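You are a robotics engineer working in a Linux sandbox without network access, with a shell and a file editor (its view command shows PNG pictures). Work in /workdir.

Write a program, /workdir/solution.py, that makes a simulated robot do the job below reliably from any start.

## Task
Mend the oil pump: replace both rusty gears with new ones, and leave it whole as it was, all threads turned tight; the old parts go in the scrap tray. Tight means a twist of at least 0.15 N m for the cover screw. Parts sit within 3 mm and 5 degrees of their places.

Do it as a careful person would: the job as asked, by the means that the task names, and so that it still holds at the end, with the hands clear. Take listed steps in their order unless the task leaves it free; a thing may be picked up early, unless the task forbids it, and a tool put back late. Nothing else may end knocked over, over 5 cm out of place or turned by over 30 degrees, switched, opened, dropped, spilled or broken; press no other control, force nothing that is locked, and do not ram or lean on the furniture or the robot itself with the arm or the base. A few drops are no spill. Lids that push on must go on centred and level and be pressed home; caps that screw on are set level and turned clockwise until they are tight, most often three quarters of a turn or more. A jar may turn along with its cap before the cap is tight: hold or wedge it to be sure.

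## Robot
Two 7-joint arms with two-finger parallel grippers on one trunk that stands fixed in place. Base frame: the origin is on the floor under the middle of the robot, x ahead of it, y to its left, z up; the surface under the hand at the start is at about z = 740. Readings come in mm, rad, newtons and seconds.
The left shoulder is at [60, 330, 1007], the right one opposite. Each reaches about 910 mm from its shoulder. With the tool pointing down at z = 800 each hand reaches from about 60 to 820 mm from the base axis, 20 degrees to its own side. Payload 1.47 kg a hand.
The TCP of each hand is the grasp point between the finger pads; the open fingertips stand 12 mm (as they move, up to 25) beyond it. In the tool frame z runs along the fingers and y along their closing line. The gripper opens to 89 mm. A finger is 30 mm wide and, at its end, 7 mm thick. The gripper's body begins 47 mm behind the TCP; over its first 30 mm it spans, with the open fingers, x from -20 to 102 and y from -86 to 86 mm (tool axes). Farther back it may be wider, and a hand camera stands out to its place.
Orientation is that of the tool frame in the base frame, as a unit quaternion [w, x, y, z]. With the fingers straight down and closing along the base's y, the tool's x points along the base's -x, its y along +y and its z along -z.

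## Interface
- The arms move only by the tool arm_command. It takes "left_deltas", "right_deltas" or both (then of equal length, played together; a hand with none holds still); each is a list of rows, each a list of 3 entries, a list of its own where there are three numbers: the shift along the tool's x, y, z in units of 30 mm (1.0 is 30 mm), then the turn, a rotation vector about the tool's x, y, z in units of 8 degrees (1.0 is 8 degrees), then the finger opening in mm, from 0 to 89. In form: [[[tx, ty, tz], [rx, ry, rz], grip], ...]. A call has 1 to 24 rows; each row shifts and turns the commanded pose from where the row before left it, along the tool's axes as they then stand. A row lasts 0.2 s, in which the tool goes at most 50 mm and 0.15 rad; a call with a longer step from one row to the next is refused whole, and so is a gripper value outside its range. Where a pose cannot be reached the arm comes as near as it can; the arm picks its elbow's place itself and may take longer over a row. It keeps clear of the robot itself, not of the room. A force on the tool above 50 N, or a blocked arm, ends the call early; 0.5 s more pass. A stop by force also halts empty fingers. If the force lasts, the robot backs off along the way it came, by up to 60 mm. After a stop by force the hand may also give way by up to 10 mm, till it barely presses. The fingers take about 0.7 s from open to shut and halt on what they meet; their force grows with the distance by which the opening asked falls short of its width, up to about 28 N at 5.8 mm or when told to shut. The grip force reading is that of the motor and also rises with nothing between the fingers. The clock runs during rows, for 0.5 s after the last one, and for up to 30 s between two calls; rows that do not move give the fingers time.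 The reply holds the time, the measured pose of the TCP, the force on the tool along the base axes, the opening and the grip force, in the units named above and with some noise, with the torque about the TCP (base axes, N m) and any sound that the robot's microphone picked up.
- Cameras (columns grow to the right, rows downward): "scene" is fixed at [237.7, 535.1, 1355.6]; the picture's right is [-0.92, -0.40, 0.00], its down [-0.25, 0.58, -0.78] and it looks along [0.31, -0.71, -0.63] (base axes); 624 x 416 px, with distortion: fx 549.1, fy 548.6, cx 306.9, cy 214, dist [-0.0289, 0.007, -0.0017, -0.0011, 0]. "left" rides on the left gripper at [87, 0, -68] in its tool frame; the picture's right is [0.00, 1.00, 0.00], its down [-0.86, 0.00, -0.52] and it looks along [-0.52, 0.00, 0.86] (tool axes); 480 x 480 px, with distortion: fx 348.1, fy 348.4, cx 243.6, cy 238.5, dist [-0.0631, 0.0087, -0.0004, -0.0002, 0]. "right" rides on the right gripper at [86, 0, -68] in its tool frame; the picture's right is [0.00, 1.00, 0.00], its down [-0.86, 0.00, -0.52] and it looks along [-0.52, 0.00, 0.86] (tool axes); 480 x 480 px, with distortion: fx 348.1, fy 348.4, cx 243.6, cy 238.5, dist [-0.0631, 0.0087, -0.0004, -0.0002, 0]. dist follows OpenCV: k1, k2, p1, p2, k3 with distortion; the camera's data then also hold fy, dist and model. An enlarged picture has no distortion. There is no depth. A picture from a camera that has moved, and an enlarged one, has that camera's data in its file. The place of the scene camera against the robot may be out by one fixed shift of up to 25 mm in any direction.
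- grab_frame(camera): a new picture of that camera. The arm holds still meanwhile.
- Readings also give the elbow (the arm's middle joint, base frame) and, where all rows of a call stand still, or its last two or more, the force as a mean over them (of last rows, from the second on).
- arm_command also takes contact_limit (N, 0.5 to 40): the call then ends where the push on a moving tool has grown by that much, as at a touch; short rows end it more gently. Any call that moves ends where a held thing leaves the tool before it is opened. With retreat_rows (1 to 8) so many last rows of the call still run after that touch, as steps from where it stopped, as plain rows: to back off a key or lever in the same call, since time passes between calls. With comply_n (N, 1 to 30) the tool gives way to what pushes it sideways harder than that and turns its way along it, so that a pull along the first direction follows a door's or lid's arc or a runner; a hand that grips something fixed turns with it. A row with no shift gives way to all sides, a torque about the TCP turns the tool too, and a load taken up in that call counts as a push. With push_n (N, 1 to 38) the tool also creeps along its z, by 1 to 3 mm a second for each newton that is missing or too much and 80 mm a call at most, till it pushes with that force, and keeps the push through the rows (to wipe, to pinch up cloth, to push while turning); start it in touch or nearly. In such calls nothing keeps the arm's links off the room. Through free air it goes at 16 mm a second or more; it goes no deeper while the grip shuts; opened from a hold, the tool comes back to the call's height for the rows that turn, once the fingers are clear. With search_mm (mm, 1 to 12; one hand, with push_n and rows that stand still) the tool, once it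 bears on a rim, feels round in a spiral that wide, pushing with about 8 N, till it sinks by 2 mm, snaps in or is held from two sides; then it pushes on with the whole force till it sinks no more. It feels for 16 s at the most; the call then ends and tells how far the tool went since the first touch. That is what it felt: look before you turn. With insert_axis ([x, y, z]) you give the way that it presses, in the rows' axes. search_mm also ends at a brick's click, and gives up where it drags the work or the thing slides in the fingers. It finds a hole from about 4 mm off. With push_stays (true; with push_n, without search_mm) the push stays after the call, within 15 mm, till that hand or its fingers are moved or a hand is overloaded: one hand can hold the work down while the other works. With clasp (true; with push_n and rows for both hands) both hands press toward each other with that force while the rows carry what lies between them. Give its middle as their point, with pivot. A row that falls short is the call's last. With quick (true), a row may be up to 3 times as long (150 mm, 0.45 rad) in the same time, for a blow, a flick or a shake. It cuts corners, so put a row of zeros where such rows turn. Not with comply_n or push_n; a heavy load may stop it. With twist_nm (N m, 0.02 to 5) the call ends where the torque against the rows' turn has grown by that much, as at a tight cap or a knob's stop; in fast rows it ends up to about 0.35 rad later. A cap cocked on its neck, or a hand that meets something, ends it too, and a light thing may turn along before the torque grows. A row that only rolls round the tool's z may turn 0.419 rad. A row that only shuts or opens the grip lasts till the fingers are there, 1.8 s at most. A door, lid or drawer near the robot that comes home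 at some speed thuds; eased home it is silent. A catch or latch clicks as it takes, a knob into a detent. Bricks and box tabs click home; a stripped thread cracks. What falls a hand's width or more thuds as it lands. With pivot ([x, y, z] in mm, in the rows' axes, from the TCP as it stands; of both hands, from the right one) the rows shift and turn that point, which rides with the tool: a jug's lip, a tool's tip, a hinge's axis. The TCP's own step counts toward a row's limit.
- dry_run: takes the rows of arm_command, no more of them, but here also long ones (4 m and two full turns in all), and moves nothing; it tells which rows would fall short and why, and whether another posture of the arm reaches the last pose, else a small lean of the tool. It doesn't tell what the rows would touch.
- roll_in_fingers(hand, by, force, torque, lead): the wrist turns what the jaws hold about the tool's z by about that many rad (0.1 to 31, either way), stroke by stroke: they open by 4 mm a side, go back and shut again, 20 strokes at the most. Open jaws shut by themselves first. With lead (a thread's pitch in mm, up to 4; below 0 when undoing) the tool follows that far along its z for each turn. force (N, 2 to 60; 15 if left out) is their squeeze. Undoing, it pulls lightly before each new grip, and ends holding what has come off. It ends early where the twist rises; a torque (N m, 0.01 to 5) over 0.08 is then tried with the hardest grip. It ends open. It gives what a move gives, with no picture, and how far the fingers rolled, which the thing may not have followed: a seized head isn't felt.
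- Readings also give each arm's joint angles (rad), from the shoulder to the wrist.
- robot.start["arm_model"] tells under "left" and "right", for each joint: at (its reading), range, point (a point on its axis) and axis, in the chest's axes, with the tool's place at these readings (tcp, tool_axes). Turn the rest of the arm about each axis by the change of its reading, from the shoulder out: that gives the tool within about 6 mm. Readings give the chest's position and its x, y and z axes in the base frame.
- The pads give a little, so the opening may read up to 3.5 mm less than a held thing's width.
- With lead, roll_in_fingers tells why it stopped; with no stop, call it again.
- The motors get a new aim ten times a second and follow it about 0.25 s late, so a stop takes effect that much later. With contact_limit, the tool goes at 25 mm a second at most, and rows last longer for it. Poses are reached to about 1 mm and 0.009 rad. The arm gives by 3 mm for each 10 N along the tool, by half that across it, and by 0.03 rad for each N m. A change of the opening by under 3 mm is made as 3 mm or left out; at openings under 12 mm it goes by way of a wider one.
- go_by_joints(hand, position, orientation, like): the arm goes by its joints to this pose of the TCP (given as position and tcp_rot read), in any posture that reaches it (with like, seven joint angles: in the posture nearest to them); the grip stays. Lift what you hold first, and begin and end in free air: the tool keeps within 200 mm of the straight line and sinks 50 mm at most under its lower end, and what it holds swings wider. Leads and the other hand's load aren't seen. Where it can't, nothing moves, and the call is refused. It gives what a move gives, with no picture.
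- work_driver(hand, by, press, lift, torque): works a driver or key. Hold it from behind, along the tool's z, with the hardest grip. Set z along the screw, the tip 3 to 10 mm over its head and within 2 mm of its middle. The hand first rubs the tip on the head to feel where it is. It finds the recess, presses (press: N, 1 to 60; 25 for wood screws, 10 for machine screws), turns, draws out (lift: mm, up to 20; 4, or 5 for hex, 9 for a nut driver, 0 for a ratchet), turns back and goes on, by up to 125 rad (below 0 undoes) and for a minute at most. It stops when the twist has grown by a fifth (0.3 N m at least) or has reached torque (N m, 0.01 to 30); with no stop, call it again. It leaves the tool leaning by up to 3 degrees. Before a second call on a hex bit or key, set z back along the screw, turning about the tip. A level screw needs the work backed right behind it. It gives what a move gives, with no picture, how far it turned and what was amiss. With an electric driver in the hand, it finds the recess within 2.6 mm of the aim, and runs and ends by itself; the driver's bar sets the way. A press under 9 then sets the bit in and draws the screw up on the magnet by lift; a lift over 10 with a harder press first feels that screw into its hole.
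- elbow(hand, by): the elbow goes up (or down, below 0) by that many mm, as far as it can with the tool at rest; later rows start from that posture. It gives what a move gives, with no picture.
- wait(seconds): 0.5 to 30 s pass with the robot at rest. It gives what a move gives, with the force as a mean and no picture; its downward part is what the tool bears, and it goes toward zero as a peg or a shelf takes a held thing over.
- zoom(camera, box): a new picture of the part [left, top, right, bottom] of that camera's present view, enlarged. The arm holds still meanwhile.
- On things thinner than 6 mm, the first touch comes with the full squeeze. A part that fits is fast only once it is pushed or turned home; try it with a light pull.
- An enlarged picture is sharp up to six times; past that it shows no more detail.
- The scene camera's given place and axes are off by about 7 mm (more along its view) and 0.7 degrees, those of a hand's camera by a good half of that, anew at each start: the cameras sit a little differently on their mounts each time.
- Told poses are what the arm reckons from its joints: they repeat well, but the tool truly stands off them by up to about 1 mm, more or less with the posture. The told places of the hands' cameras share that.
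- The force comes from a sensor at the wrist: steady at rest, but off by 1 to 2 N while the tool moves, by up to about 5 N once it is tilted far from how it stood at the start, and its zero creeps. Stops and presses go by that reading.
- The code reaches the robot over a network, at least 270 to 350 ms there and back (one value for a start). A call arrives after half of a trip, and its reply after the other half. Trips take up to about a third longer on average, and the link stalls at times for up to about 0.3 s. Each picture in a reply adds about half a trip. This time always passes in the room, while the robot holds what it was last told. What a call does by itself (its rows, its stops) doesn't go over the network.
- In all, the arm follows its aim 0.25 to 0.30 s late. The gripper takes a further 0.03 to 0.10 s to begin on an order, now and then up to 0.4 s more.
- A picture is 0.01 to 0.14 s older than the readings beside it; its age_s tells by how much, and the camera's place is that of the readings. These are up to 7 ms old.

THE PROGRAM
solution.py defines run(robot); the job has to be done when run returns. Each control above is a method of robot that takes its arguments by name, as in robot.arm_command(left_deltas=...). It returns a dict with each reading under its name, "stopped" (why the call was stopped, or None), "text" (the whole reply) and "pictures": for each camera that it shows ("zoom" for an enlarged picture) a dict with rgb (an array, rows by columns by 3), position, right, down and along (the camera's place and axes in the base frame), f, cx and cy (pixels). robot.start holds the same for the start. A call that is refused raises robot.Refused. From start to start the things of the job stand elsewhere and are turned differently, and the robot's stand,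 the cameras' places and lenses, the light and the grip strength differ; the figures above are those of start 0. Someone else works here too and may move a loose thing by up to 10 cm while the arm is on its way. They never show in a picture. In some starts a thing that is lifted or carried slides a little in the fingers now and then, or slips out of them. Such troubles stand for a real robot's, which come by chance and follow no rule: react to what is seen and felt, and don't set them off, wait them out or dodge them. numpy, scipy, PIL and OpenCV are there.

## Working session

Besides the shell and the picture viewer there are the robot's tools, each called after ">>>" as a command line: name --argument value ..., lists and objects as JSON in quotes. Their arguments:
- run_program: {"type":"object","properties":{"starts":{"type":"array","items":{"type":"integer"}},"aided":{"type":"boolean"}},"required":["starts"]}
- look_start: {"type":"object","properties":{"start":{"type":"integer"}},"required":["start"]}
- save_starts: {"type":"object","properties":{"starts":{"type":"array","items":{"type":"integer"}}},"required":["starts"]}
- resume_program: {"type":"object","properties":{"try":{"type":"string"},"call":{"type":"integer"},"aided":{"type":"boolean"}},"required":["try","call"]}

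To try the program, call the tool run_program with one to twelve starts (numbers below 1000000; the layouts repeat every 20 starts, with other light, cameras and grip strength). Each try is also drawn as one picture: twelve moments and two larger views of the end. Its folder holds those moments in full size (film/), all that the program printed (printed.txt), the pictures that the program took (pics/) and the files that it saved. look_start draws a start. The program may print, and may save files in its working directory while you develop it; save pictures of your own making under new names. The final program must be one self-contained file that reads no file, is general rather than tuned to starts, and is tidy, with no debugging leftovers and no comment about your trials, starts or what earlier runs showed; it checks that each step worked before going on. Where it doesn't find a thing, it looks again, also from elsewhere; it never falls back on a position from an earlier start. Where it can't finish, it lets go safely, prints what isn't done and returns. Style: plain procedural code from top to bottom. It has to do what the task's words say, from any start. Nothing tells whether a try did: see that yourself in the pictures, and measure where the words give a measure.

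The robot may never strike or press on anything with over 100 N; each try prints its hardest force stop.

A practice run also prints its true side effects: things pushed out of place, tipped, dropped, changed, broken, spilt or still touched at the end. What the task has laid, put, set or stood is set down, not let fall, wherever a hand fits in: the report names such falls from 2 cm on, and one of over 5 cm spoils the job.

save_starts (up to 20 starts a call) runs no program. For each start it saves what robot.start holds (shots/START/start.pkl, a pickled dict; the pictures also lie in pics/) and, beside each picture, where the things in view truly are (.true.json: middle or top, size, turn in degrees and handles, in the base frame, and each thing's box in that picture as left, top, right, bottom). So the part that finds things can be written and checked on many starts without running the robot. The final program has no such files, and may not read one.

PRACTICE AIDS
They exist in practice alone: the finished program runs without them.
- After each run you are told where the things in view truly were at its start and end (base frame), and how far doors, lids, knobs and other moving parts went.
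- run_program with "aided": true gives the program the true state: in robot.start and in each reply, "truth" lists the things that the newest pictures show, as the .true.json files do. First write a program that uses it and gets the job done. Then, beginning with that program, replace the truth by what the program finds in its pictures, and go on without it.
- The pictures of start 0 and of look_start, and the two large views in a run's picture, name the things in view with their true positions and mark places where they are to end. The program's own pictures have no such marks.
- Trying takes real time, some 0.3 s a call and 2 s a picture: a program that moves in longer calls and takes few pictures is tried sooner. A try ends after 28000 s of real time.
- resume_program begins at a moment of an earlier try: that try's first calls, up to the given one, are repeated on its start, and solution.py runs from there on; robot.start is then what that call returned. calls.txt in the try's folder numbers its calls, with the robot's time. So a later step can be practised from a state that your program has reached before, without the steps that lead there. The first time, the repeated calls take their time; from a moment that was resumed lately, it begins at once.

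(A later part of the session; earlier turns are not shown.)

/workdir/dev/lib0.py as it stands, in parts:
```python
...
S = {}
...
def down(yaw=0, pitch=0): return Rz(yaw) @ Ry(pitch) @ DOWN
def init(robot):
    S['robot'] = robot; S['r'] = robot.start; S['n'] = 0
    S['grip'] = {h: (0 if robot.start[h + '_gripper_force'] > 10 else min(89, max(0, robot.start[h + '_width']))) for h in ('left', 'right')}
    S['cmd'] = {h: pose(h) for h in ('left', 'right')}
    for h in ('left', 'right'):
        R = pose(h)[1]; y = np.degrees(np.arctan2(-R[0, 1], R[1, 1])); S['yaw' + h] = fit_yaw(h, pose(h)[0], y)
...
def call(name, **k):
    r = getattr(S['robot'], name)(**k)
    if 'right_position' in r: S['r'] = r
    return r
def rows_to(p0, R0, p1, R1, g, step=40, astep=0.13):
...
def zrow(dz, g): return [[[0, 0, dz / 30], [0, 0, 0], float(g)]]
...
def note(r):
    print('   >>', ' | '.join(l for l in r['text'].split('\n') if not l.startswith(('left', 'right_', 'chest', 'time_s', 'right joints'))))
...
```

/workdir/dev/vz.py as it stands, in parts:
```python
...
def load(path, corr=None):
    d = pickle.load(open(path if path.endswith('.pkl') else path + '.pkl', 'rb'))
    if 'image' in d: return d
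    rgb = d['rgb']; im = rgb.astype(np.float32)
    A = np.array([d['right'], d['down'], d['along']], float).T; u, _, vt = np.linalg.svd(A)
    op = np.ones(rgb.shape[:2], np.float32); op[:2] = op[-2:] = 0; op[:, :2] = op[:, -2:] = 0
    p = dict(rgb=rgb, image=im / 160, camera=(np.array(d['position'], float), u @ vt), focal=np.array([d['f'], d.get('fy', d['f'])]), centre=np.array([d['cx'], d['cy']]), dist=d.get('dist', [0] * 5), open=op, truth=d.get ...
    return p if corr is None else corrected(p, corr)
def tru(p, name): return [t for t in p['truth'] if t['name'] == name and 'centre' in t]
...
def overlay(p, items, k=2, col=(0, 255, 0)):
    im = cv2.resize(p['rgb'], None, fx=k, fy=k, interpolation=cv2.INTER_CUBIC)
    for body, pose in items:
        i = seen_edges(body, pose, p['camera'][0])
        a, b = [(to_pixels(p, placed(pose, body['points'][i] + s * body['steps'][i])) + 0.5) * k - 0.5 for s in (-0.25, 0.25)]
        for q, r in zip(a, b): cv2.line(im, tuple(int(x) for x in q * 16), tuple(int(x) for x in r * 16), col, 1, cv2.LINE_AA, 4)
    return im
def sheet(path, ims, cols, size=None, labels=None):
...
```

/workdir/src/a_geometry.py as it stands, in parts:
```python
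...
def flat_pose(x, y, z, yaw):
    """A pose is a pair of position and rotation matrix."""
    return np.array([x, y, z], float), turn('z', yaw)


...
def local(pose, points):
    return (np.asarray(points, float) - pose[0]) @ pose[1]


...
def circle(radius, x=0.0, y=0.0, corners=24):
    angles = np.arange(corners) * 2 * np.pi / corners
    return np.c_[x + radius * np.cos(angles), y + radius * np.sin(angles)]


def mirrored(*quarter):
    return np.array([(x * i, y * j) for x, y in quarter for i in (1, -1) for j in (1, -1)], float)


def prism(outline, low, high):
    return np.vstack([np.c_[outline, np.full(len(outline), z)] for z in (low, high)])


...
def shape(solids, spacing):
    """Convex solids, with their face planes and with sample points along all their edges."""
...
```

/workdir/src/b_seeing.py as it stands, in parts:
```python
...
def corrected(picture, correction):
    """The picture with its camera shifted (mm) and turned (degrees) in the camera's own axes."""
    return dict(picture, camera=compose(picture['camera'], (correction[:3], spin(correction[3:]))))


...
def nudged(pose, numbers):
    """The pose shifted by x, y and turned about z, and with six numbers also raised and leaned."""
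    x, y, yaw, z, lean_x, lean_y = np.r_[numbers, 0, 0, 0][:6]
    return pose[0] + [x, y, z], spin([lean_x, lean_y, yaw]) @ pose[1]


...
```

View /workdir/v/a.png

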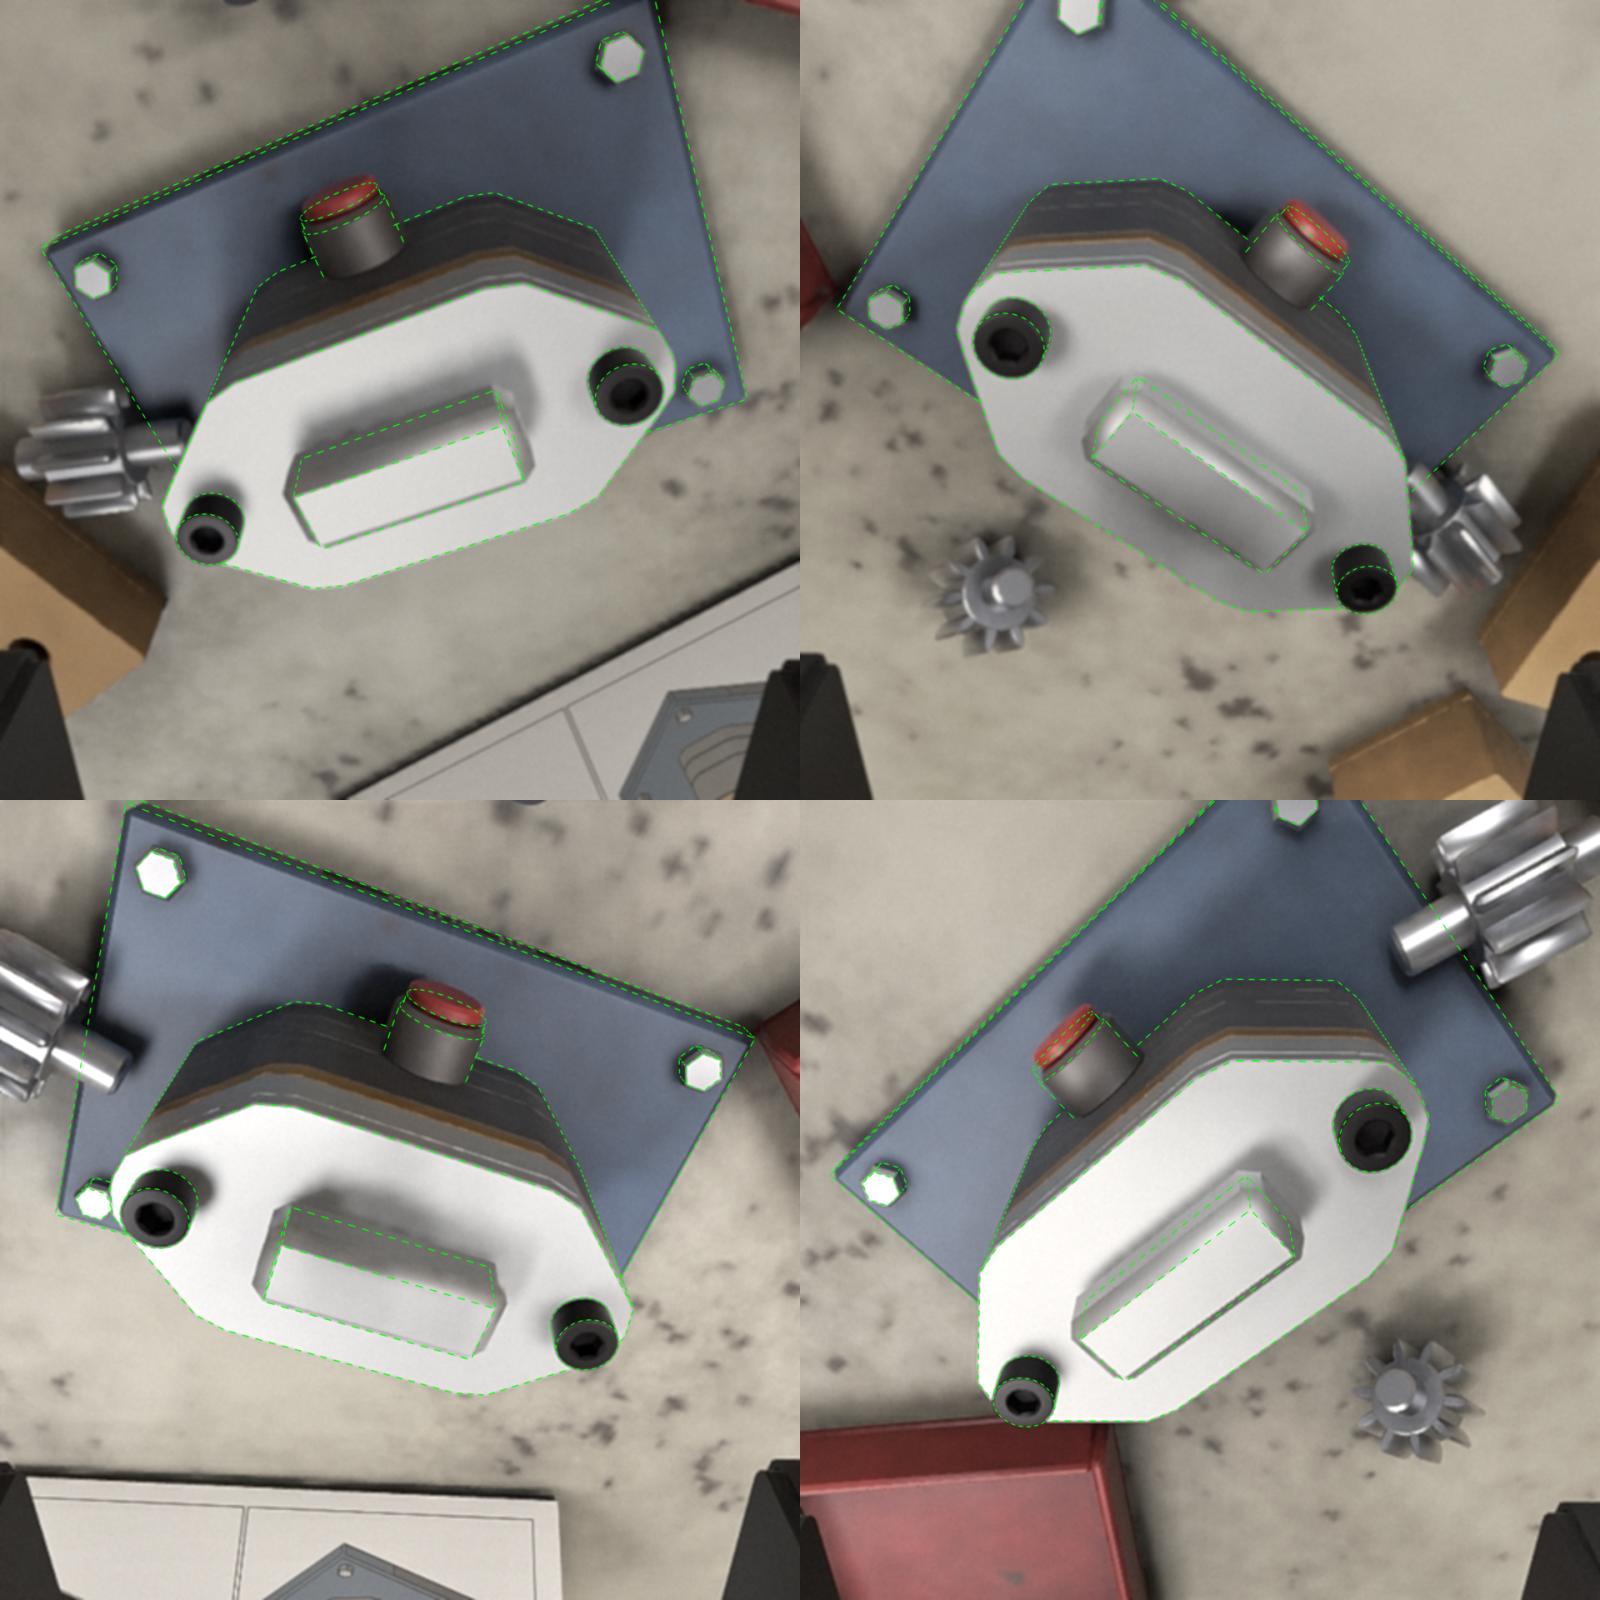

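```bash
cd /workdir && cat > src/c_models.py <<'E'


# ---------------------------------------------------------------- the things of the job (mm, standing on z = 0)

OUTLINE = mirrored((26, 26.8), (33, 25), (53.5, 7), (55.1, 0))
SCREW_SPAN, SEAT_SPAN = 44.5, 15.0
HOUSING_TOP, PLATE_TOP, COVER_TOP, HEAD_HEIGHT = 56.0, 62.0, 78.0, 8.0
BASE = [prism(mirrored((80, 55)), 0, 10)]
BASE += [prism(circle(4.9, x, y, 6), 10, 16.5) for x, y in mirrored((69, 44))]
BASE += [prism(circle(10, 0, 34.5), -39.5, 39.5)[:, [0, 2, 1]]]
HEADS = [prism(circle(6.4, x), COVER_TOP, COVER_TOP + HEAD_HEIGHT) for x in (-SCREW_SPAN, SCREW_SPAN)]
PUMP_SHUT = shape(BASE + HEADS + [prism(OUTLINE, 10, COVER_TOP), prism(mirrored((21, 6.4)), COVER_TOP, 93)], 3)
E
cat > /tmp/t3.py <<'E'
exec(open('/workdir/dev/vz.py').read())
CAL={}
for d in sorted(glob.glob('/workdir/runs/01[45]_start*/')):
  s=int(d.split('start')[1][:-1])
  for h in ('right','left'):
    try: P=[load(d+f'cal{h}_{k}z') for k in ('hi',0,1,2)]
    except FileNotFoundError: continue
    c=tru(P[0],'pump cover')[0]['centre']; pose=flat_pose(c[0],c[1],740,-90)
    ar=lambda n,pose=pose,P=P:(nudged(pose,n[:3]),[corrected(p,n[3:]) for p in P])
    n,sh=fit(PUMP_SHUT,ar,[5,5,3,5,5,8,.5,.5,.5],[6,4,2.5,1.5,1,.7]); CAL[s,h]=n
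    pose,Q=ar(n)
    ind=[fit(PUMP_SHUT,lambda m:(nudged(pose,m),[p]),[5,5,3],[1,.7])[0] for p in Q]
    cam=[local(p['tcp'],p['camera'][0]) for p in P]
    print(s,h[0],'sh %.2f'%sh,n[:3].round(1),'each',*[i.round(2) for i in ind],'camdev',np.ptp(cam,axis=0).round(1))
pickle.dump(CAL,open('/workdir/dev/cal.pkl','wb'))
ims=[]
for s,h in ((24,'left'),(25,'right'),(27,'right'),(32,'left')):
    p=load(f'/workdir/runs/015_start{s}/cal{h}_0',CAL[s,h][3:])
    fing=shape([prism(mirrored((15,3.5))+[0,i*48],12.4-7.5,12.4) for i in (1,-1)],2)
    im=overlay(p,[(fing,p['tcp'])],4); ims+=[im[1080:1480,200:600],im[1080:1480,1300:1700]]
sheet('/workdir/v/a.png',ims,4)
E
time python /tmp/t3.py
```

```text
20 r sh 0.74 [-0.3  0.6  0.1] each [-0.01 -0.   -0.03] [ 0.01  0.01 -0.02] [-0.02  0.01 -0.01] [-0.01 -0.02  0.06] camdev [3.  2.5 0.9]
20 l sh 0.72 [ 0.6 -0.5 -0.2] each [0.01 0.   0.03] [ 0.09 -0.06 -0.  ] [-0.09 -0.12  0.02] [-0.02  0.21 -0.01] camdev [1.  1.3 0.3]
21 l sh 0.73 [-0.4 -0.5 -0. ] each [0.1  0.01 0.01] [ 0.01  0.01 -0.01] [-0.07 -0.2  -0.01] [-0.08  0.2  -0.04] camdev [1.6 1.4 2.2]
22 r sh 0.68 [ 0.6 -1.4  0.5] each [ 0.06 -0.01  0.  ] [-0.05  0.03  0.01] [-0.04 -0.02 -0.06] [ 0.01 -0.02  0.  ] camdev [2.7 2.  0.6]
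22 l sh 0.75 [0.2 0.4 0.5] each [ 0.06  0.01 -0.02] [-0.02 -0.06  0.02] [-0.04 -0.03  0.01] [ 0.01  0.16 -0.  ] camdev [1.2 1.1 0.8]
23 l sh 0.73 [0.2 0.5 0.2] each [-0.05  0.   -0.  ] [ 0.13  0.04 -0.03] [ 0.01 -0.18  0.02] [-0.07  0.17 -0.01] camdev [0.6 1.4 0.8]
24 r sh 0.72 [-0.3 -1.5 -0.3] each [-0.05  0.   -0.  ] [ 0.   -0.09  0.01] [0.17 0.03 0.01] [-0.05  0.22  0.05] camdev [1.7 2.6 0.2]
24 l sh 0.72 [0.6 0.1 0. ] each [-0.07 -0.   -0.01] [ 0.06  0.01 -0.04] [ 0.   -0.01  0.08] [-0.01 -0.   -0.01] camdev [1.3 2.5 0.8]
25 r sh 0.66 [-0.8  0.2  0.2] each [-0.15  0.    0.02] [ 0.11 -0.05 -0.02] [ 0.06  0.1  -0.04] [-0.05 -0.01  0.04] camdev [2.8 2.  0.2]
25 l sh 0.72 [ 0.  -0.3 -0.1] each [-0.01 -0.01  0.  ] [-0.02  0.08 -0.01] [ 0.07 -0.    0.01] [-0.04 -0.13 -0.02] camdev [1.3 1.3 0.3]
26 r sh 0.65 [-1.2  2.6 -0.4] each [-0.14 -0.01 -0.09] [ 0.07 -0.07 -0.1 ] [0.13 0.07 0.17] [-0.09  0.24  0.14] camdev [2.7 2.6 0.4]
26 l sh 0.71 [-0.4 -1.7 -0.4] each [0.04 0.   0.01] [ 0.16 -0.04  0.04] [-0.09 -0.19 -0.01] [-0.05  0.32 -0.02] camdev [1.3 1.3 0.4]
27 r sh 0.73 [ 1.1 -1.9  0.1] each [ 0.02 -0.    0.02] [0.01 0.09 0.02] [-0.09 -0.01 -0.06] [ 0.03 -0.18 -0.03] camdev [1.9 2.4 1.8]
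27 l sh 0.75 [ 1.1  1.3 -0.5] each [0.06 0.01 0.04] [ 0.   -0.02 -0.01] [-0.08 -0.06  0.03] [-0.02  0.11 -0.01] camdev [1.2 0.6 0.6]
28 r sh 0.75 [ 0.4  1.6 -0.2] each [-0.03  0.   -0.01] [ 0.05 -0.03 -0.01] [0.02 0.05 0.01] [-0.04 -0.01  0.03] camdev [2.1 3.3 0.4]
28 l sh 0.66 [ 0.1  0.7 -0.4] each [0.02 0.   0.02] [ 0.    0.1  -0.09] [ 0.09 -0.12  0.1 ] [-0.13 -0.13 -0.  ] camdev [2.2 1.5 2.1]
29 r sh 0.71 [ 0.9 -1.7 -0.1] each [-0.03  0.01  0.01] [ 0.01  0.06 -0.03] [-0.06 -0.06 -0.04] [ 0.04 -0.03  0.01] camdev [2.4 1.8 0.5]
29 l sh 0.72 [-0.3 -1.3 -0. ] each [-0.01  0.01  0.04] [ 0.01  0.17 -0.  ] [ 0.14 -0.17 -0.05] [-0.13 -0.2  -0.12] camdev [1.5 1.8 0.5]
30 r sh 0.71 [ 0.8 -0.7 -0.2] each [ 0.12 -0.    0.06] [-0.05  0.01  0.06] [-0.05  0.05 -0.04] [ 0.   -0.14 -0.08] camdev [1.5 2.2 1.2]
30 l sh 0.73 [-0.4  0.4 -0.5] each [-0.04  0.01 -0.01] [0.12 0.06 0.01] [ 0.02 -0.13 -0.03] [-0.07  0.05 -0.03] camdev [0.9 1.7 0.5]
31 r sh 0.77 [ 0.8  0.4 -0.6] each [0.   0.01 0.05] [-0.03 -0.04  0.02] [ 0.04 -0.02 -0.03] [-0.    0.1  -0.01] camdev [2.8 2.8 2.4]
31 l sh 0.73 [-1.4 -1.  -0.3] each [ 0.03 -0.   -0.03] [-0.04 -0.1   0.01] [-0.11  0.06  0.07] [0.05 0.07 0.02] camdev [1.6 1.3 2.2]
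32 r sh 0.70 [-0.6  0.9  0.1] each [-0.05 -0.    0.03] [0.03 0.03 0.01] [-0.03 -0.03 -0.06] [ 0.02 -0.02 -0.01] camdev [2.8 2.3 0.4]
32 l sh 0.30 [-1.8  0.4  1.3] each [-0.27  0.05 -0.23] [ 0.04  0.14 -0.25] [0.04 0.23 0.16] [-0.1  -0.3  -0.35] camdev [1.1 0.8 0.3]
33 r sh 0.70 [ 0.3  1.3 -0.4] each [0.02 0.   0.02] [-0.02  0.    0.01] [-0.01 -0.   -0.01] [ 0.01  0.   -0.02] camdev [1.5 2.2 1.3]
33 l sh 0.71 [ 0.9 -0.3  0.1] each [0.01 0.01 0.06] [-0.03 -0.07 -0.01] [-0.06  0.26 -0.08] [0.16 0.15 0.27] camdev [1.4 1.3 0.8]
35 r sh 0.72 [-0.4 -1.7  0.3] each [-0.08  0.01  0.07] [ 0.07 -0.13  0.07] [ 0.09  0.08 -0.03] [-0.07  0.14 -0.04] camdev [2.2 2.7 0.8]
35 l sh 0.73 [-0.1 -0.8  0.3] each [-0.06 -0.01 -0.01] [ 0.04 -0.01  0.01] [-0.01  0.03 -0.  ] [ 0.02 -0.05  0.02] camdev [1.1 2.5 0.9]
38 r sh 0.53 [ 0.5 -0.2  1.2] each [-0.02 -0.04  0.02] [-0.06 -0.23 -0.  ] [-0.55  0.23 -0.08] [0.04 0.18 0.01] camdev [4.1 2.5 1.1]
38 l sh 0.71 [-0.   1.1  0.1] each [0.04 0.01 0.02] [ 0.02 -0.13 -0.04] [-0.1   0.02  0.06] [0.06 0.18 0.01] camdev [2.5 2.6 0.7]
real	0m13.540s
user	0m24.889s
sys	0m0.163s
```

View /workdir/v/a.png

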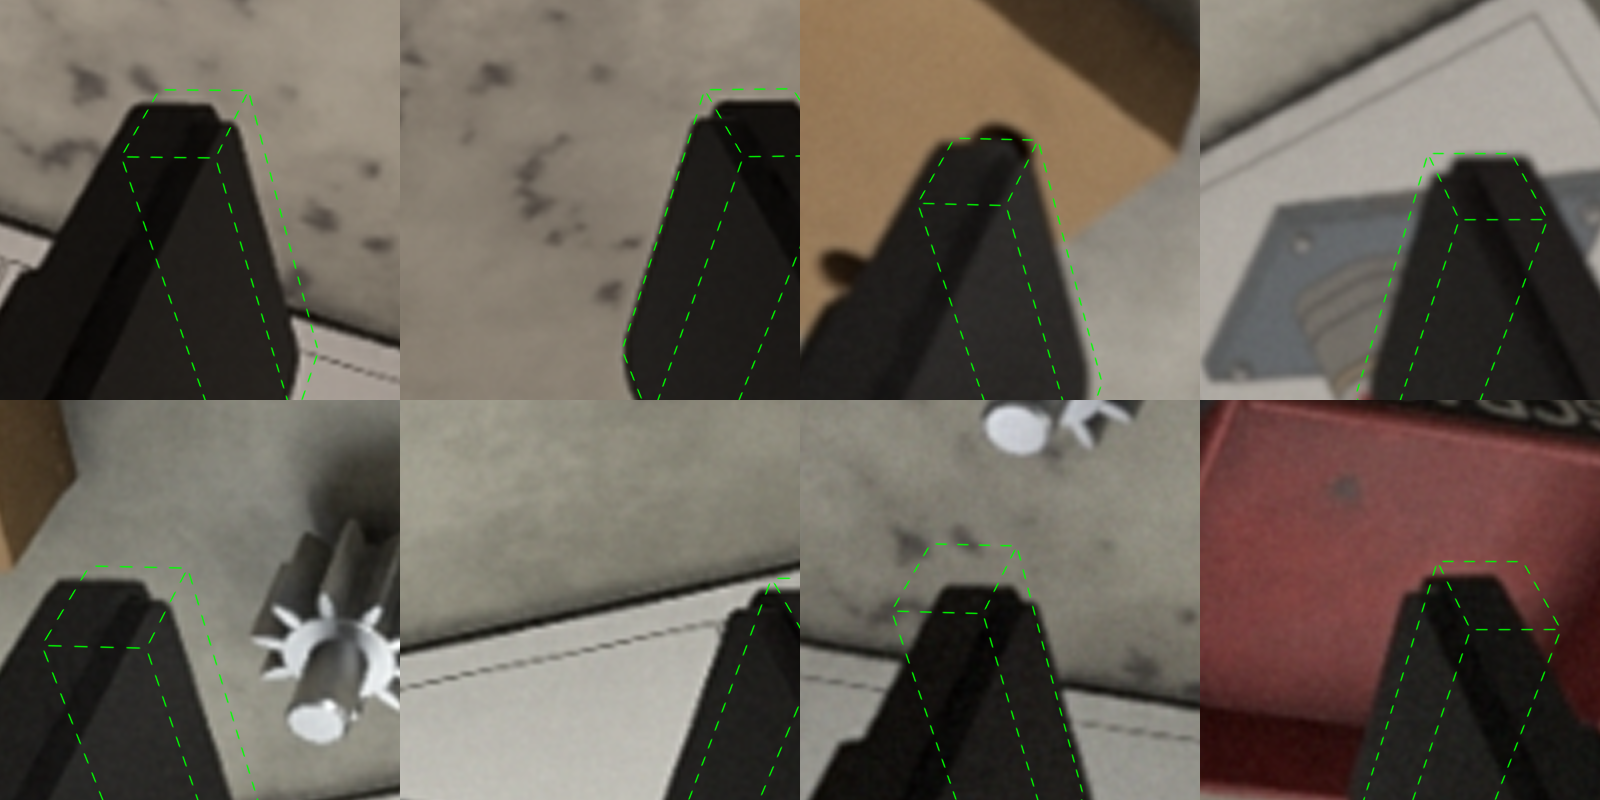

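```bash
cd /workdir
cat > dev/e14.py <<'E'
def raw(h, rows, **k):
    p, R = S['cmd'][h]
    for t, w, g in rows:
        p = p + R @ np.array(t) * 30; R = R @ Rot.from_rotvec(np.array(w) * 8, degrees=True).as_matrix()
    S['cmd'][h] = p, R
    return call('arm_command', **{h + '_deltas': rows}, **k)
def err(h):
    p, R = pose(h); pc, Rc = S['cmd'][h]
    return np.round(p - pc, 1).tolist(), np.round(Rot.from_matrix(R @ Rc.T).as_rotvec(degrees=True), 2).tolist()
def go(h, p, yaw, step=40, still=0, waits=2, tag=''):
    t = S['r']['time_s']
    rows = rows_to(*S['cmd'][h], np.array(p, float), down(yaw), 40, step) + zrow(0, 40) * still
    for i in range(0, len(rows), 24): raw(h, rows[i:i + 24])
    out = [err(h)]; t = S['r']['time_s'] - t
    for i in range(waits): call('wait', seconds=0.5); out.append(err(h))
    print(tag, p, yaw, 'rows', len(rows), 'dt %.1f' % t, *out)
def run(robot):
    init(robot); h = 'right'
    go(h, [500, -100, 950], -30, tag='fast')
    go(h, [600, -100, 900], -30, tag='fast')
    go(h, [450, -250, 900], -30, still=1, tag='still1')
    go(h, [600, -100, 900], -30, still=2, tag='still2')
    go(h, [600, -100, 900], -150, tag='roll')
    go(h, [600, -100, 900], -270, still=1, tag='roll1')
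    go(h, [600, -100, 900], -150, still=2, tag='roll2')
    go(h, [600, -100, 880], -150, step=10, tag='slow')
    for d in (0.3, 0.6, 0.9, 1.2, 0.9, 0.6, 0.3, 0): go(h, [600 + d, -100 + d, 880], -150, waits=1, tag='tiny')
    for d in (1, 0, -1, 0): go(h, [600, -100, 885], -150, waits=0, tag='up'); go(h, [600 + d * .4, -100 + d * .4, 880], -150, waits=1, tag='dn')
    go(h, [600, -100, 900], -30, tag='roll')
    go(h, [780, -50, 900], -30, tag='far'); note(S['r'])
    go(h, [650, -50, 900], -30, tag='back')
    go(h, [400, -20, 800], -30)
    r = raw(h, zrow(10, 40) * 5, contact_limit=3); print(r['stopped'], pose(h)[0], r['right_ft_force'])
    for i in range(2): call('wait', seconds=0.5); print(pose(h)[0], S['r']['right_ft_force'])
    raw(h, zrow(-20, 40) + zrow(0, 40) * 2); print(pose(h)[0], err(h))
    r = call('dry_run', right_deltas=[[[-15, 0, 0], [0, 0, 0], 40]]); print(r)
    r = call('dry_run', right_deltas=[[[0, 0, -2], [0, 0, 0], 40], [[0, 0, 0], [0, 0, -20], 40]]); print(r)
E
cat dev/lib0.py dev/e14.py > solution.py
```

```text
(no output)
```

>>> run_program --starts '[22]' --aided true

```text
start 22: the program ran to its end; ended at 102 s after 70 calls; force stops 0; side effects: none; picture: runs/016_start22/film.png
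truly, at the start (base frame, mm): new gear middle [746.0, -279.0, 764.0], turned 138.0 degrees; new gear middle [562.0, -150.0, 757.0], turned 10.0 degrees; wear plate middle [650.0, -20.0, 799.0], turned -90.0 degrees; pump cover middle [650.0, -20.0, 817.0], turned -90.0 degrees; cover screw middle [650.0, 24.0, 806.0], turned -90.0 degrees; cover screw middle [650.0, -64.0, 806.0], turned -90.0 degrees; scrap tray top [587.0, 148.0, 744.0], turned -46.0 degrees; hex key middle [533.0, -267.0, 788.0], turned -119.0 degrees; key block middle [533.0, -267.0, 760.0], turned -119.0 degrees; scrap tray middle [587.0, 148.0, 755.0], turned -46.0 degrees; gear block middle [536.0, -65.0, 755.0], turned -82.0 degrees; rod flange nut middle [540.0, 410.0, 746.0], turned -73.0 degrees; copper bearing shell middle [628.0, 390.0, 760.0], turned 180.0 degrees; silver bearing shell middle [672.0, 390.0, 760.0], turned 180.0 degrees; rod flange nut middle [540.0, 470.0, 746.0], turned -90.0 degrees; shell board middle [650.0, 425.0, 751.0], turned -180.0 degrees
truly, at the end (base frame, mm): new gear middle [746.0, -279.0, 764.0], turned 138.0 degrees; new gear middle [562.0, -150.0, 757.0], turned 10.0 degrees; wear plate middle [650.0, -20.0, 799.0], turned -90.0 degrees; pump cover middle [650.0, -20.0, 817.0], turned -90.0 degrees; cover screw middle [650.0, 24.0, 806.0], turned -90.0 degrees; cover screw middle [650.0, -64.0, 806.0], turned -90.0 degrees; scrap tray top [587.0, 148.0, 744.0], turned -46.0 degrees; gear block middle [536.0, -65.0, 755.0], turned -82.0 degrees; key block middle [533.0, -267.0, 760.0], turned -119.0 degrees; hex key middle [533.0, -267.0, 788.0], turned -119.0 degrees; scrap tray middle [587.0, 148.0, 755.0], turned -46.0 degrees; rod flange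 nut middle [540.0, 410.0, 746.0], turned -73.0 degrees; copper bearing shell middle [628.0, 390.0, 760.0], turned 180.0 degrees; silver bearing shell middle [672.0, 390.0, 760.0], turned 180.0 degrees; rod flange nut middle [540.0, 470.0, 746.0], turned -90.0 degrees; shell board middle [650.0, 425.0, 751.0], turned -180.0 degrees
 0.0 mm and 0.611 rad; another posture of the arm reaches the last pose)', 'right hand would fall short': 'row 2 (row 2: joint 7 at its end (1 is at the shoulder); short by 0.0 mm and 0.611 rad; another posture of the arm reaches the last pose)', 'truth': [{'name': 'new gear', 'centre': [746.0, -279.0, 764.0], 'size': [36.0, 34.0, 49.0], 'yaw': 138.0, 'tilt': 0, 'foot_top_z': [740.0, 789.0]}, {'name': 'new gear', 'centre': [562.0, -150.0, 757.0], 'size': [36.0, 34.0, 49.0], 'yaw': 10.0, 'tilt': 90, 'foot_top_z': [735.0, 779.0]}, {'name': 'wear plate', 'centre': [650.0, -20.0, 799.0], 'size': [110.0, 54.0, 6.0], 'yaw': -90.0, 'tilt': 0, 'foot_top_z': [796.0, 802.0]}, {'name': 'pump cover', 'centre': [650.0, -20.0, 817.0], 'size': [110.0, 54.0, 30.0], 'yaw': -90.0, 'tilt': 0, 'foot_top_z': [802.0, 832.0]}, {'name': 'cover screw', 'centre': [650.0, 24.0, 806.0], 'size': [13.0, 13.0, 40.0], 'yaw': -90.0, 'tilt': 0, 'foot_top_z': [786.0, 826.0]}, {'name': 'cover screw', 'centre': [650.0, -64.0, 806.0], 'size': [13.0, 13.0, 40.0], 'yaw': -90.0, 'tilt': 0, 'foot_top_z': [786.0, 826.0]}, {'name': 'scrap tray', 'top': [587.0, 148.0, 744.0], 'size': [108.0, 98.0], 'yaw': -46.0}, {'name': 'gear block', 'centre': [536.0, -65.0, 755.0], 'size': [110.0, 100.0, 30.0], 'yaw': -82.0, 'tilt': 0, 'foot_top_z': [740.0, 770.0]}, {'name': 'key block', 'centre': [533.0, -267.0, 760.0], 'size': [60.0, 60.0, 40.0], 'yaw': -119.0, 'tilt': 0, 'foot_top_z': [740.0, 780.0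]}, {'name': 'hex key', 'centre': [533.0, -267.0, 788.0], 'size': [64.0, 16.0, 84.0], 'yaw': -119.0, 'tilt': 0, 'foot_top_z': [746.0, 830.0]}, {'name': 'scrap tray', 'centre': [587.0, 148.0, 755.0], 'size': [120.0, 110.0, 30.0], 'yaw': -46.0, 'tilt': 0, 'foot_top_z': [740.0, 770.0]}, {'name': 'rod flange nut', 'centre': [540.0, 410.0, 746.0], 'size': [13.0, 15.0, 12.0], 'yaw': -73.0, 'tilt': 0, 'foot_top_z': [740.0, 752.0]}, {'name': 'copper bearing shell', 'centre': [628.0, 390.0, 760.0], 'size': [18.0, 45.0, 22.0], 'yaw': 180.0, 'tilt': 0, 'foot_top_z': [749.0, 772.0]}, {'name': 'silver bearing shell', 'centre': [672.0, 390.0, 760.0], 'size': [18.0, 45.0, 22.0], 'yaw': 180.0, 'tilt': 0, 'foot_top_z': [749.0, 772.0]}, {'name': 'rod flange nut', 'centre': [540.0, 470.0, 746.0], 'size': [13.0, 15.0, 12.0], 'yaw': -90.0, 'tilt': 0, 'foot_top_z': [740.0, 752.0]}, {'name': 'shell board', 'centre': [650.0, 425.0, 751.0], 'size': [80.0, 150.0, 22.0], 'yaw': -180.0, 'tilt': 0, 'foot_top_z': [740.0, 762.0]}], 'pictures': {}}
```

```bash
cd /workdir && cat runs/016_start22/printed.txt | head -40
```

```text
fast [500, -100, 950] -30 rows 5 dt 1.8 ([0.3, -0.6, 0.2], [-0.25, -0.05, -0.02]) ([0.0, 0.0, 0.1], [-0.06, -0.22, 0.2]) ([0.0, 0.0, 0.1], [-0.06, -0.22, 0.2])
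fast [600, -100, 900] -30 rows 3 dt 1.6 ([0.3, -0.2, -0.7], [-0.03, -0.11, 0.2]) ([0.3, 0.1, -0.4], [-0.06, -0.22, 0.2]) ([0.3, 0.1, -0.4], [-0.06, -0.22, 0.2])
still1 [450, -250, 900] -30 rows 7 dt 2.3 ([-0.3, 0.2, -0.4], [0.03, 0.11, -0.13]) ([-0.1, 0.3, -0.3], [-0.08, 0.14, -0.13]) ([-0.1, 0.3, -0.3], [-0.08, 0.14, -0.13])
still2 [600, -100, 900] -30 rows 8 dt 2.6 ([0.5, -0.2, -0.1], [-0.22, 0.06, -0.13]) ([0.4, -0.2, -0.3], [-0.22, 0.06, -0.13]) ([0.4, -0.2, -0.3], [-0.22, 0.06, -0.13])
roll [600, -100, 900] -150 rows 6 dt 2.1 ([0.8, -0.7, 0.1], [-0.08, -0.14, -0.34]) ([0.7, -0.4, -0.1], [0.0, 0.0, 0.02]) ([0.7, -0.4, -0.1], [0.0, 0.0, 0.02])
roll1 [600, -100, 900] -270 rows 7 dt 2.3 ([0.7, 0.2, -0.5], [-0.24, -0.24, -0.0]) ([0.8, 0.1, -0.4], [-0.24, -0.24, 0.08]) ([0.8, 0.1, -0.4], [-0.24, -0.24, 0.08])
roll2 [600, -100, 900] -150 rows 8 dt 2.5 ([0.9, -0.5, -0.6], [-0.14, 0.08, 0.02]) ([0.8, -0.5, -0.7], [-0.14, 0.08, 0.02]) ([0.8, -0.4, -0.7], [-0.14, 0.08, 0.02])
slow [600, -100, 880] -150 rows 3 dt 1.4 ([0.5, 0.3, -0.3], [-0.14, 0.08, 0.02]) ([0.4, 0.4, -0.1], [-0.14, 0.08, 0.02]) ([0.4, 0.3, -0.2], [-0.14, 0.08, 0.02])
tiny [600.3, -99.7, 880] -150 rows 1 dt 1.0 ([0.1, 0.1, -0.2], [-0.14, 0.08, 0.02]) ([0.1, 0.1, -0.2], [-0.14, 0.08, 0.02])
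tiny [600.6, -99.4, 880] -150 rows 1 dt 1.1 ([0.5, 0.3, -0.4], [-0.14, 0.08, 0.02]) ([0.6, 0.3, -0.3], [-0.14, 0.08, 0.02])
tiny [600.9, -99.1, 880] -150 rows 1 dt 1.1 ([0.3, 0.0, -0.4], [-0.14, 0.08, 0.02]) ([0.3, 0.0, -0.3], [-0.14, 0.08, 0.02])
tiny [601.2, -98.8, 880] -150 rows 1 dt 1.1 ([0.0, -0.3, -0.4], [-0.14, 0.08, 0.02]) ([0.0, -0.3, -0.3], [-0.14, 0.08, 0.02])
tiny [600.9, -99.1, 880] -150 rows 1 dt 1.1 ([0.3, 0.0, -0.4], [-0.14, 0.08, 0.02]) ([0.3, 0.0, -0.4], [-0.14, 0.08, 0.02])
tiny [600.6, -99.4, 880] -150 rows 1 dt 1.1 ([0.6, 0.3, -0.3], [-0.14, 0.08, 0.02]) ([0.6, 0.3, -0.3], [-0.14, 0.08, 0.02])
tiny [600.3, -99.7, 880] -150 rows 1 dt 1.1 ([0.4, -0.3, 0.0], [-0.14, 0.08, 0.02]) ([0.3, -0.3, -0.1], [-0.14, 0.08, 0.02])
tiny [600, -100, 880] -150 rows 1 dt 1.1 ([0.6, -0.1, 0.0], [-0.14, 0.08, 0.02]) ([0.6, -0.1, 0.0], [-0.14, 0.08, 0.02])
up [600, -100, 885] -150 rows 1 dt 1.1 ([0.3, 0.1, -0.9], [-0.14, 0.08, 0.02])
dn [600.4, -99.6, 880] -150 rows 1 dt 1.1 ([0.4, -0.3, 0.2], [-0.14, 0.08, -0.09]) ([0.3, -0.2, 0.2], [-0.14, 0.08, 0.02])
up [600, -100, 885] -150 rows 1 dt 1.1 ([0.5, -0.1, -0.4], [-0.14, 0.08, 0.02])
dn [600.0, -100.0, 880] -150 rows 1 dt 1.1 ([0.7, 0.2, 0.0], [-0.14, 0.08, 0.02]) ([0.7, 0.1, -0.7], [-0.14, 0.08, 0.02])
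up [600, -100, 885] -150 rows 1 dt 1.1 ([0.4, -0.2, -0.5], [-0.14, 0.08, 0.02])
dn [599.6, -100.4, 880] -150 rows 1 dt 1.1 ([0.6, -0.2, -0.1], [-0.17, 0.19, 0.02]) ([0.6, -0.4, -0.1], [-0.14, 0.08, 0.02])
up [600, -100, 885] -150 rows 1 dt 1.0 ([0.7, 0.3, -1.0], [-0.14, 0.08, 0.02])
dn [600.0, -100.0, 880] -150 rows 1 dt 1.1 ([0.7, -0.1, -0.2], [-0.14, 0.08, 0.02]) ([0.5, 0.2, -0.4], [-0.14, 0.08, 0.02])
roll [600, -100, 900] -30 rows 17 dt 4.2 ([0.9, -0.6, -0.3], [-0.22, 0.06, -0.02]) ([0.9, -0.4, -0.4], [-0.19, 0.17, -0.16]) ([0.9, -0.4, -0.4], [-0.19, 0.17, -0.16])
far [780, -50, 900] -30 rows 5 dt 1.9 ([-61.4, -18.6, -0.7], [-0.0, -0.0, -0.02]) ([-61.4, -17.4, -0.6], [0.03, 0.11, -0.02]) ([-61.4, -17.4, -0.6], [0.03, 0.11, -0.02])
   >> 
back [650, -50, 900] -30 rows 4 dt 2.7 ([-61.0, -16.7, 0.3], [0.03, 0.11, -0.02]) ([-60.9, -16.8, 0.2], [0.03, 0.11, -0.02]) ([-60.9, -16.8, 0.2], [0.03, 0.11, -0.02])
 [400, -20, 800] -30 rows 7 dt 2.3 ([-60.6, -17.3, -0.6], [0.11, -0.03, -0.02]) ([-60.2, -17.1, -0.2], [0.03, 0.11, -0.02]) ([-60.2, -17.1, -0.2], [0.03, 0.11, -0.02])
None [338.7 -36.7 750.2] [-0.3, 0.0, 0.1]
[338.9 -36.7 750.1] [-0.3, 0.0, 0.0]
[338.8 -36.7 750.1] [-0.1, 0.3, 0.3]
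[339.  -37.  769.3] ([-61.0, -17.0, -0.7], [0.03, 0.11, -0.02])
{'stopped': None, 'text': 'every row is in reach', 'every row is in reach': '', 'truth': [{'name': 'new gear', 'centre': [746.0, -279.0, 764.0], 'size': [36.0, 34.0, 49.0], 'yaw': 138.0, 'tilt': 0, 'foot_top_z': [740.0, 789.0]}, {'name': 'new gear', 'centre': [562.0, -150.0, 757.0], 'size': [36.0, 34.0, 49.0], 'yaw': 10.0, 'tilt': 90, 'foot_top_z': [735.0, 779.0]}, {'name': 'wear plate', 'centre': [650.0, -20.0, 799.0], 'size': [110.0, 54.0, 6.0], 'yaw': -90.0, 'tilt': 0, 'foot_top_z': [796.0, 802.0]}, {'name': 'pump cover', 'centre': [650.0, -20.0, 817.0], 'size': [110.0, 54.0, 30.0], 'yaw': -90.0, 'tilt': 0, 'foot_top_z': [802.0, 832.0]}, {'name': 'cover screw', 'centre': [650.0, 24.0, 806.0], 'size': [13.0, 13.0, 40.0], 'yaw': -90.0, 'tilt': 0, 'foot_top_z': [786.0, 826.0]}, {'name': 'cover screw', 'centre': [650.0, -64.0, 806.0], 'size': [13.0, 13.0, 40.0], 'yaw': -90.0, 'tilt': 0, 'foot_top_z': [786.0, 826.0]}, {'name': 'scrap tray', 'top': [587.0, 148.0, 744.0], 'size': [108.0, 98.0], 'yaw': -46.0}, {'name': 'gear block', 'centre': [536.0, -65.0, 755.0], 'size': [110.0, 100.0, 30.0], 'yaw': -82.0, 'tilt': 0, 'foot_top_z': [740.0, 770.0]}, {'name': 'key block', 'centre': [533.0, -267.0, 760.0], 'size': [60.0, 60.0, 40.0], 'yaw': -119.0, 'tilt': 0, 'foot_top_z': [740.0, 780.0]}, {'name': 'hex key', 'centre': [533.0, -267.0, 788.0], 'size': [64.0, 16.0, 84.0], 'yaw': -119.0, 'tilt': 0, 'foot_top_z': [746.0, 830.0]}, {'name': 'scrap tray', 'centre': [587.0, 148.0, 755.0], 'size': [120.0, 110.0, 30.0], 'yaw': -46.0, 'tilt': 0, 'foot_top_z': [740.0, 770.0]}, {'name': 'rod flange nut', 'centre': [540.0, 410.0, 746.0], 'size': [13.0, 15.0, 12.0], 'yaw': -73.0, 'tilt': 0, 'foot_top_z': [740.0, 752.0]}, {'name':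 'copper bearing shell', 'centre': [628.0, 390.0, 760.0], 'size': [18.0, 45.0, 22.0], 'yaw': 180.0, 'tilt': 0, 'foot_top_z': [749.0, 772.0]}, {'name': 'silver bearing shell', 'centre': [672.0, 390.0, 760.0], 'size': [18.0, 45.0, 22.0], 'yaw': 180.0, 'tilt': 0, 'foot_top_z': [749.0, 772.0]}, {'name': 'rod flange nut', 'centre': [540.0, 470.0, 746.0], 'size': [13.0, 15.0, 12.0], 'yaw': -90.0, 'tilt': 0, 'foot_top_z': [740.0, 752.0]}, {'name': 'shell board', 'centre': [650.0, 425.0, 751.0], 'size': [80.0, 150.0, 22.0], 'yaw': -180.0, 'tilt': 0, 'foot_top_z': [740.0, 762.0]}], 'pictures': {}}
{'stopped': None, 'text': 'right hand would fall short: row 2 (row 2: joint 7 at its end (1 is at the shoulder); short by 0.0 mm and 0.611 rad; another posture of the arm reaches the last pose)', 'right hand would fall short': 'row 2 (row 2: joint 7 at its end (1 is at the shoulder); short by 0.0 mm and 0.611 rad; another posture of the arm reaches the last pose)', 'truth': [{'name': 'new gear', 'centre': [746.0, -279.0, 764.0], 'size': [36.0, 34.0, 49.0], 'yaw': 138.0, 'tilt': 0, 'foot_top_z': [740.0, 789.0]}, {'name': 'new gear', 'centre': [562.0, -150.0, 757.0], 'size': [36.0, 34.0, 49.0], 'yaw': 10.0, 'tilt': 90, 'foot_top_z': [735.0, 779.0]}, {'name': 'wear plate', 'centre': [650.0, -20.0, 799.0], 'size': [110.0, 54.0, 6.0], 'yaw': -90.0, 'tilt': 0, 'foot_top_z': [796.0, 802.0]}, {'name': 'pump cover', 'centre': [650.0, -20.0, 817.0], 'size': [110.0, 54.0, 30.0], 'yaw': -90.0, 'tilt': 0, 'foot_top_z': [802.0, 832.0]}, {'name': 'cover screw', 'centre': [650.0, 24.0, 806.0], 'size': [13.0, 13.0, 40.0], 'yaw': -90.0, 'tilt': 0, 'foot_top_z': [786.0, 826.0]}, {'name': 'cover screw', 'centre': [650.0, -64.0, 806.0], 'size': [13.0, 13.0, 40.0], 'yaw': -90.0, 'tilt': 0, 'foot_top_z': [786.0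, 826.0]}, {'name': 'scrap tray', 'top': [587.0, 148.0, 744.0], 'size': [108.0, 98.0], 'yaw': -46.0}, {'name': 'gear block', 'centre': [536.0, -65.0, 755.0], 'size': [110.0, 100.0, 30.0], 'yaw': -82.0, 'tilt': 0, 'foot_top_z': [740.0, 770.0]}, {'name': 'key block', 'centre': [533.0, -267.0, 760.0], 'size': [60.0, 60.0, 40.0], 'yaw': -119.0, 'tilt': 0, 'foot_top_z': [740.0, 780.0]}, {'name': 'hex key', 'centre': [533.0, -267.0, 788.0], 'size': [64.0, 16.0, 84.0], 'yaw': -119.0, 'tilt': 0, 'foot_top_z': [746.0, 830.0]}, {'name': 'scrap tray', 'centre': [587.0, 148.0, 755.0], 'size': [120.0, 110.0, 30.0], 'yaw': -46.0, 'tilt': 0, 'foot_top_z': [740.0, 770.0]}, {'name': 'rod flange nut', 'centre': [540.0, 410.0, 746.0], 'size': [13.0, 15.0, 12.0], 'yaw': -73.0, 'tilt': 0, 'foot_top_z': [740.0, 752.0]}, {'name': 'copper bearing shell', 'centre': [628.0, 390.0, 760.0], 'size': [18.0, 45.0, 22.0], 'yaw': 180.0, 'tilt': 0, 'foot_top_z': [749.0, 772.0]}, {'name': 'silver bearing shell', 'centre': [672.0, 390.0, 760.0], 'size': [18.0, 45.0, 22.0], 'yaw': 180.0, 'tilt': 0, 'foot_top_z': [749.0, 772.0]}, {'name': 'rod flange nut', 'centre': [540.0, 470.0, 746.0], 'size': [13.0, 15.0, 12.0], 'yaw': -90.0, 'tilt': 0, 'foot_top_z': [740.0, 752.0]}, {'name': 'shell board', 'centre': [650.0, 425.0, 751.0], 'size': [80.0, 150.0, 22.0], 'yaw': -180.0, 'tilt': 0, 'foot_top_z': [740.0, 762.0]}], 'pictures': {}}
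```

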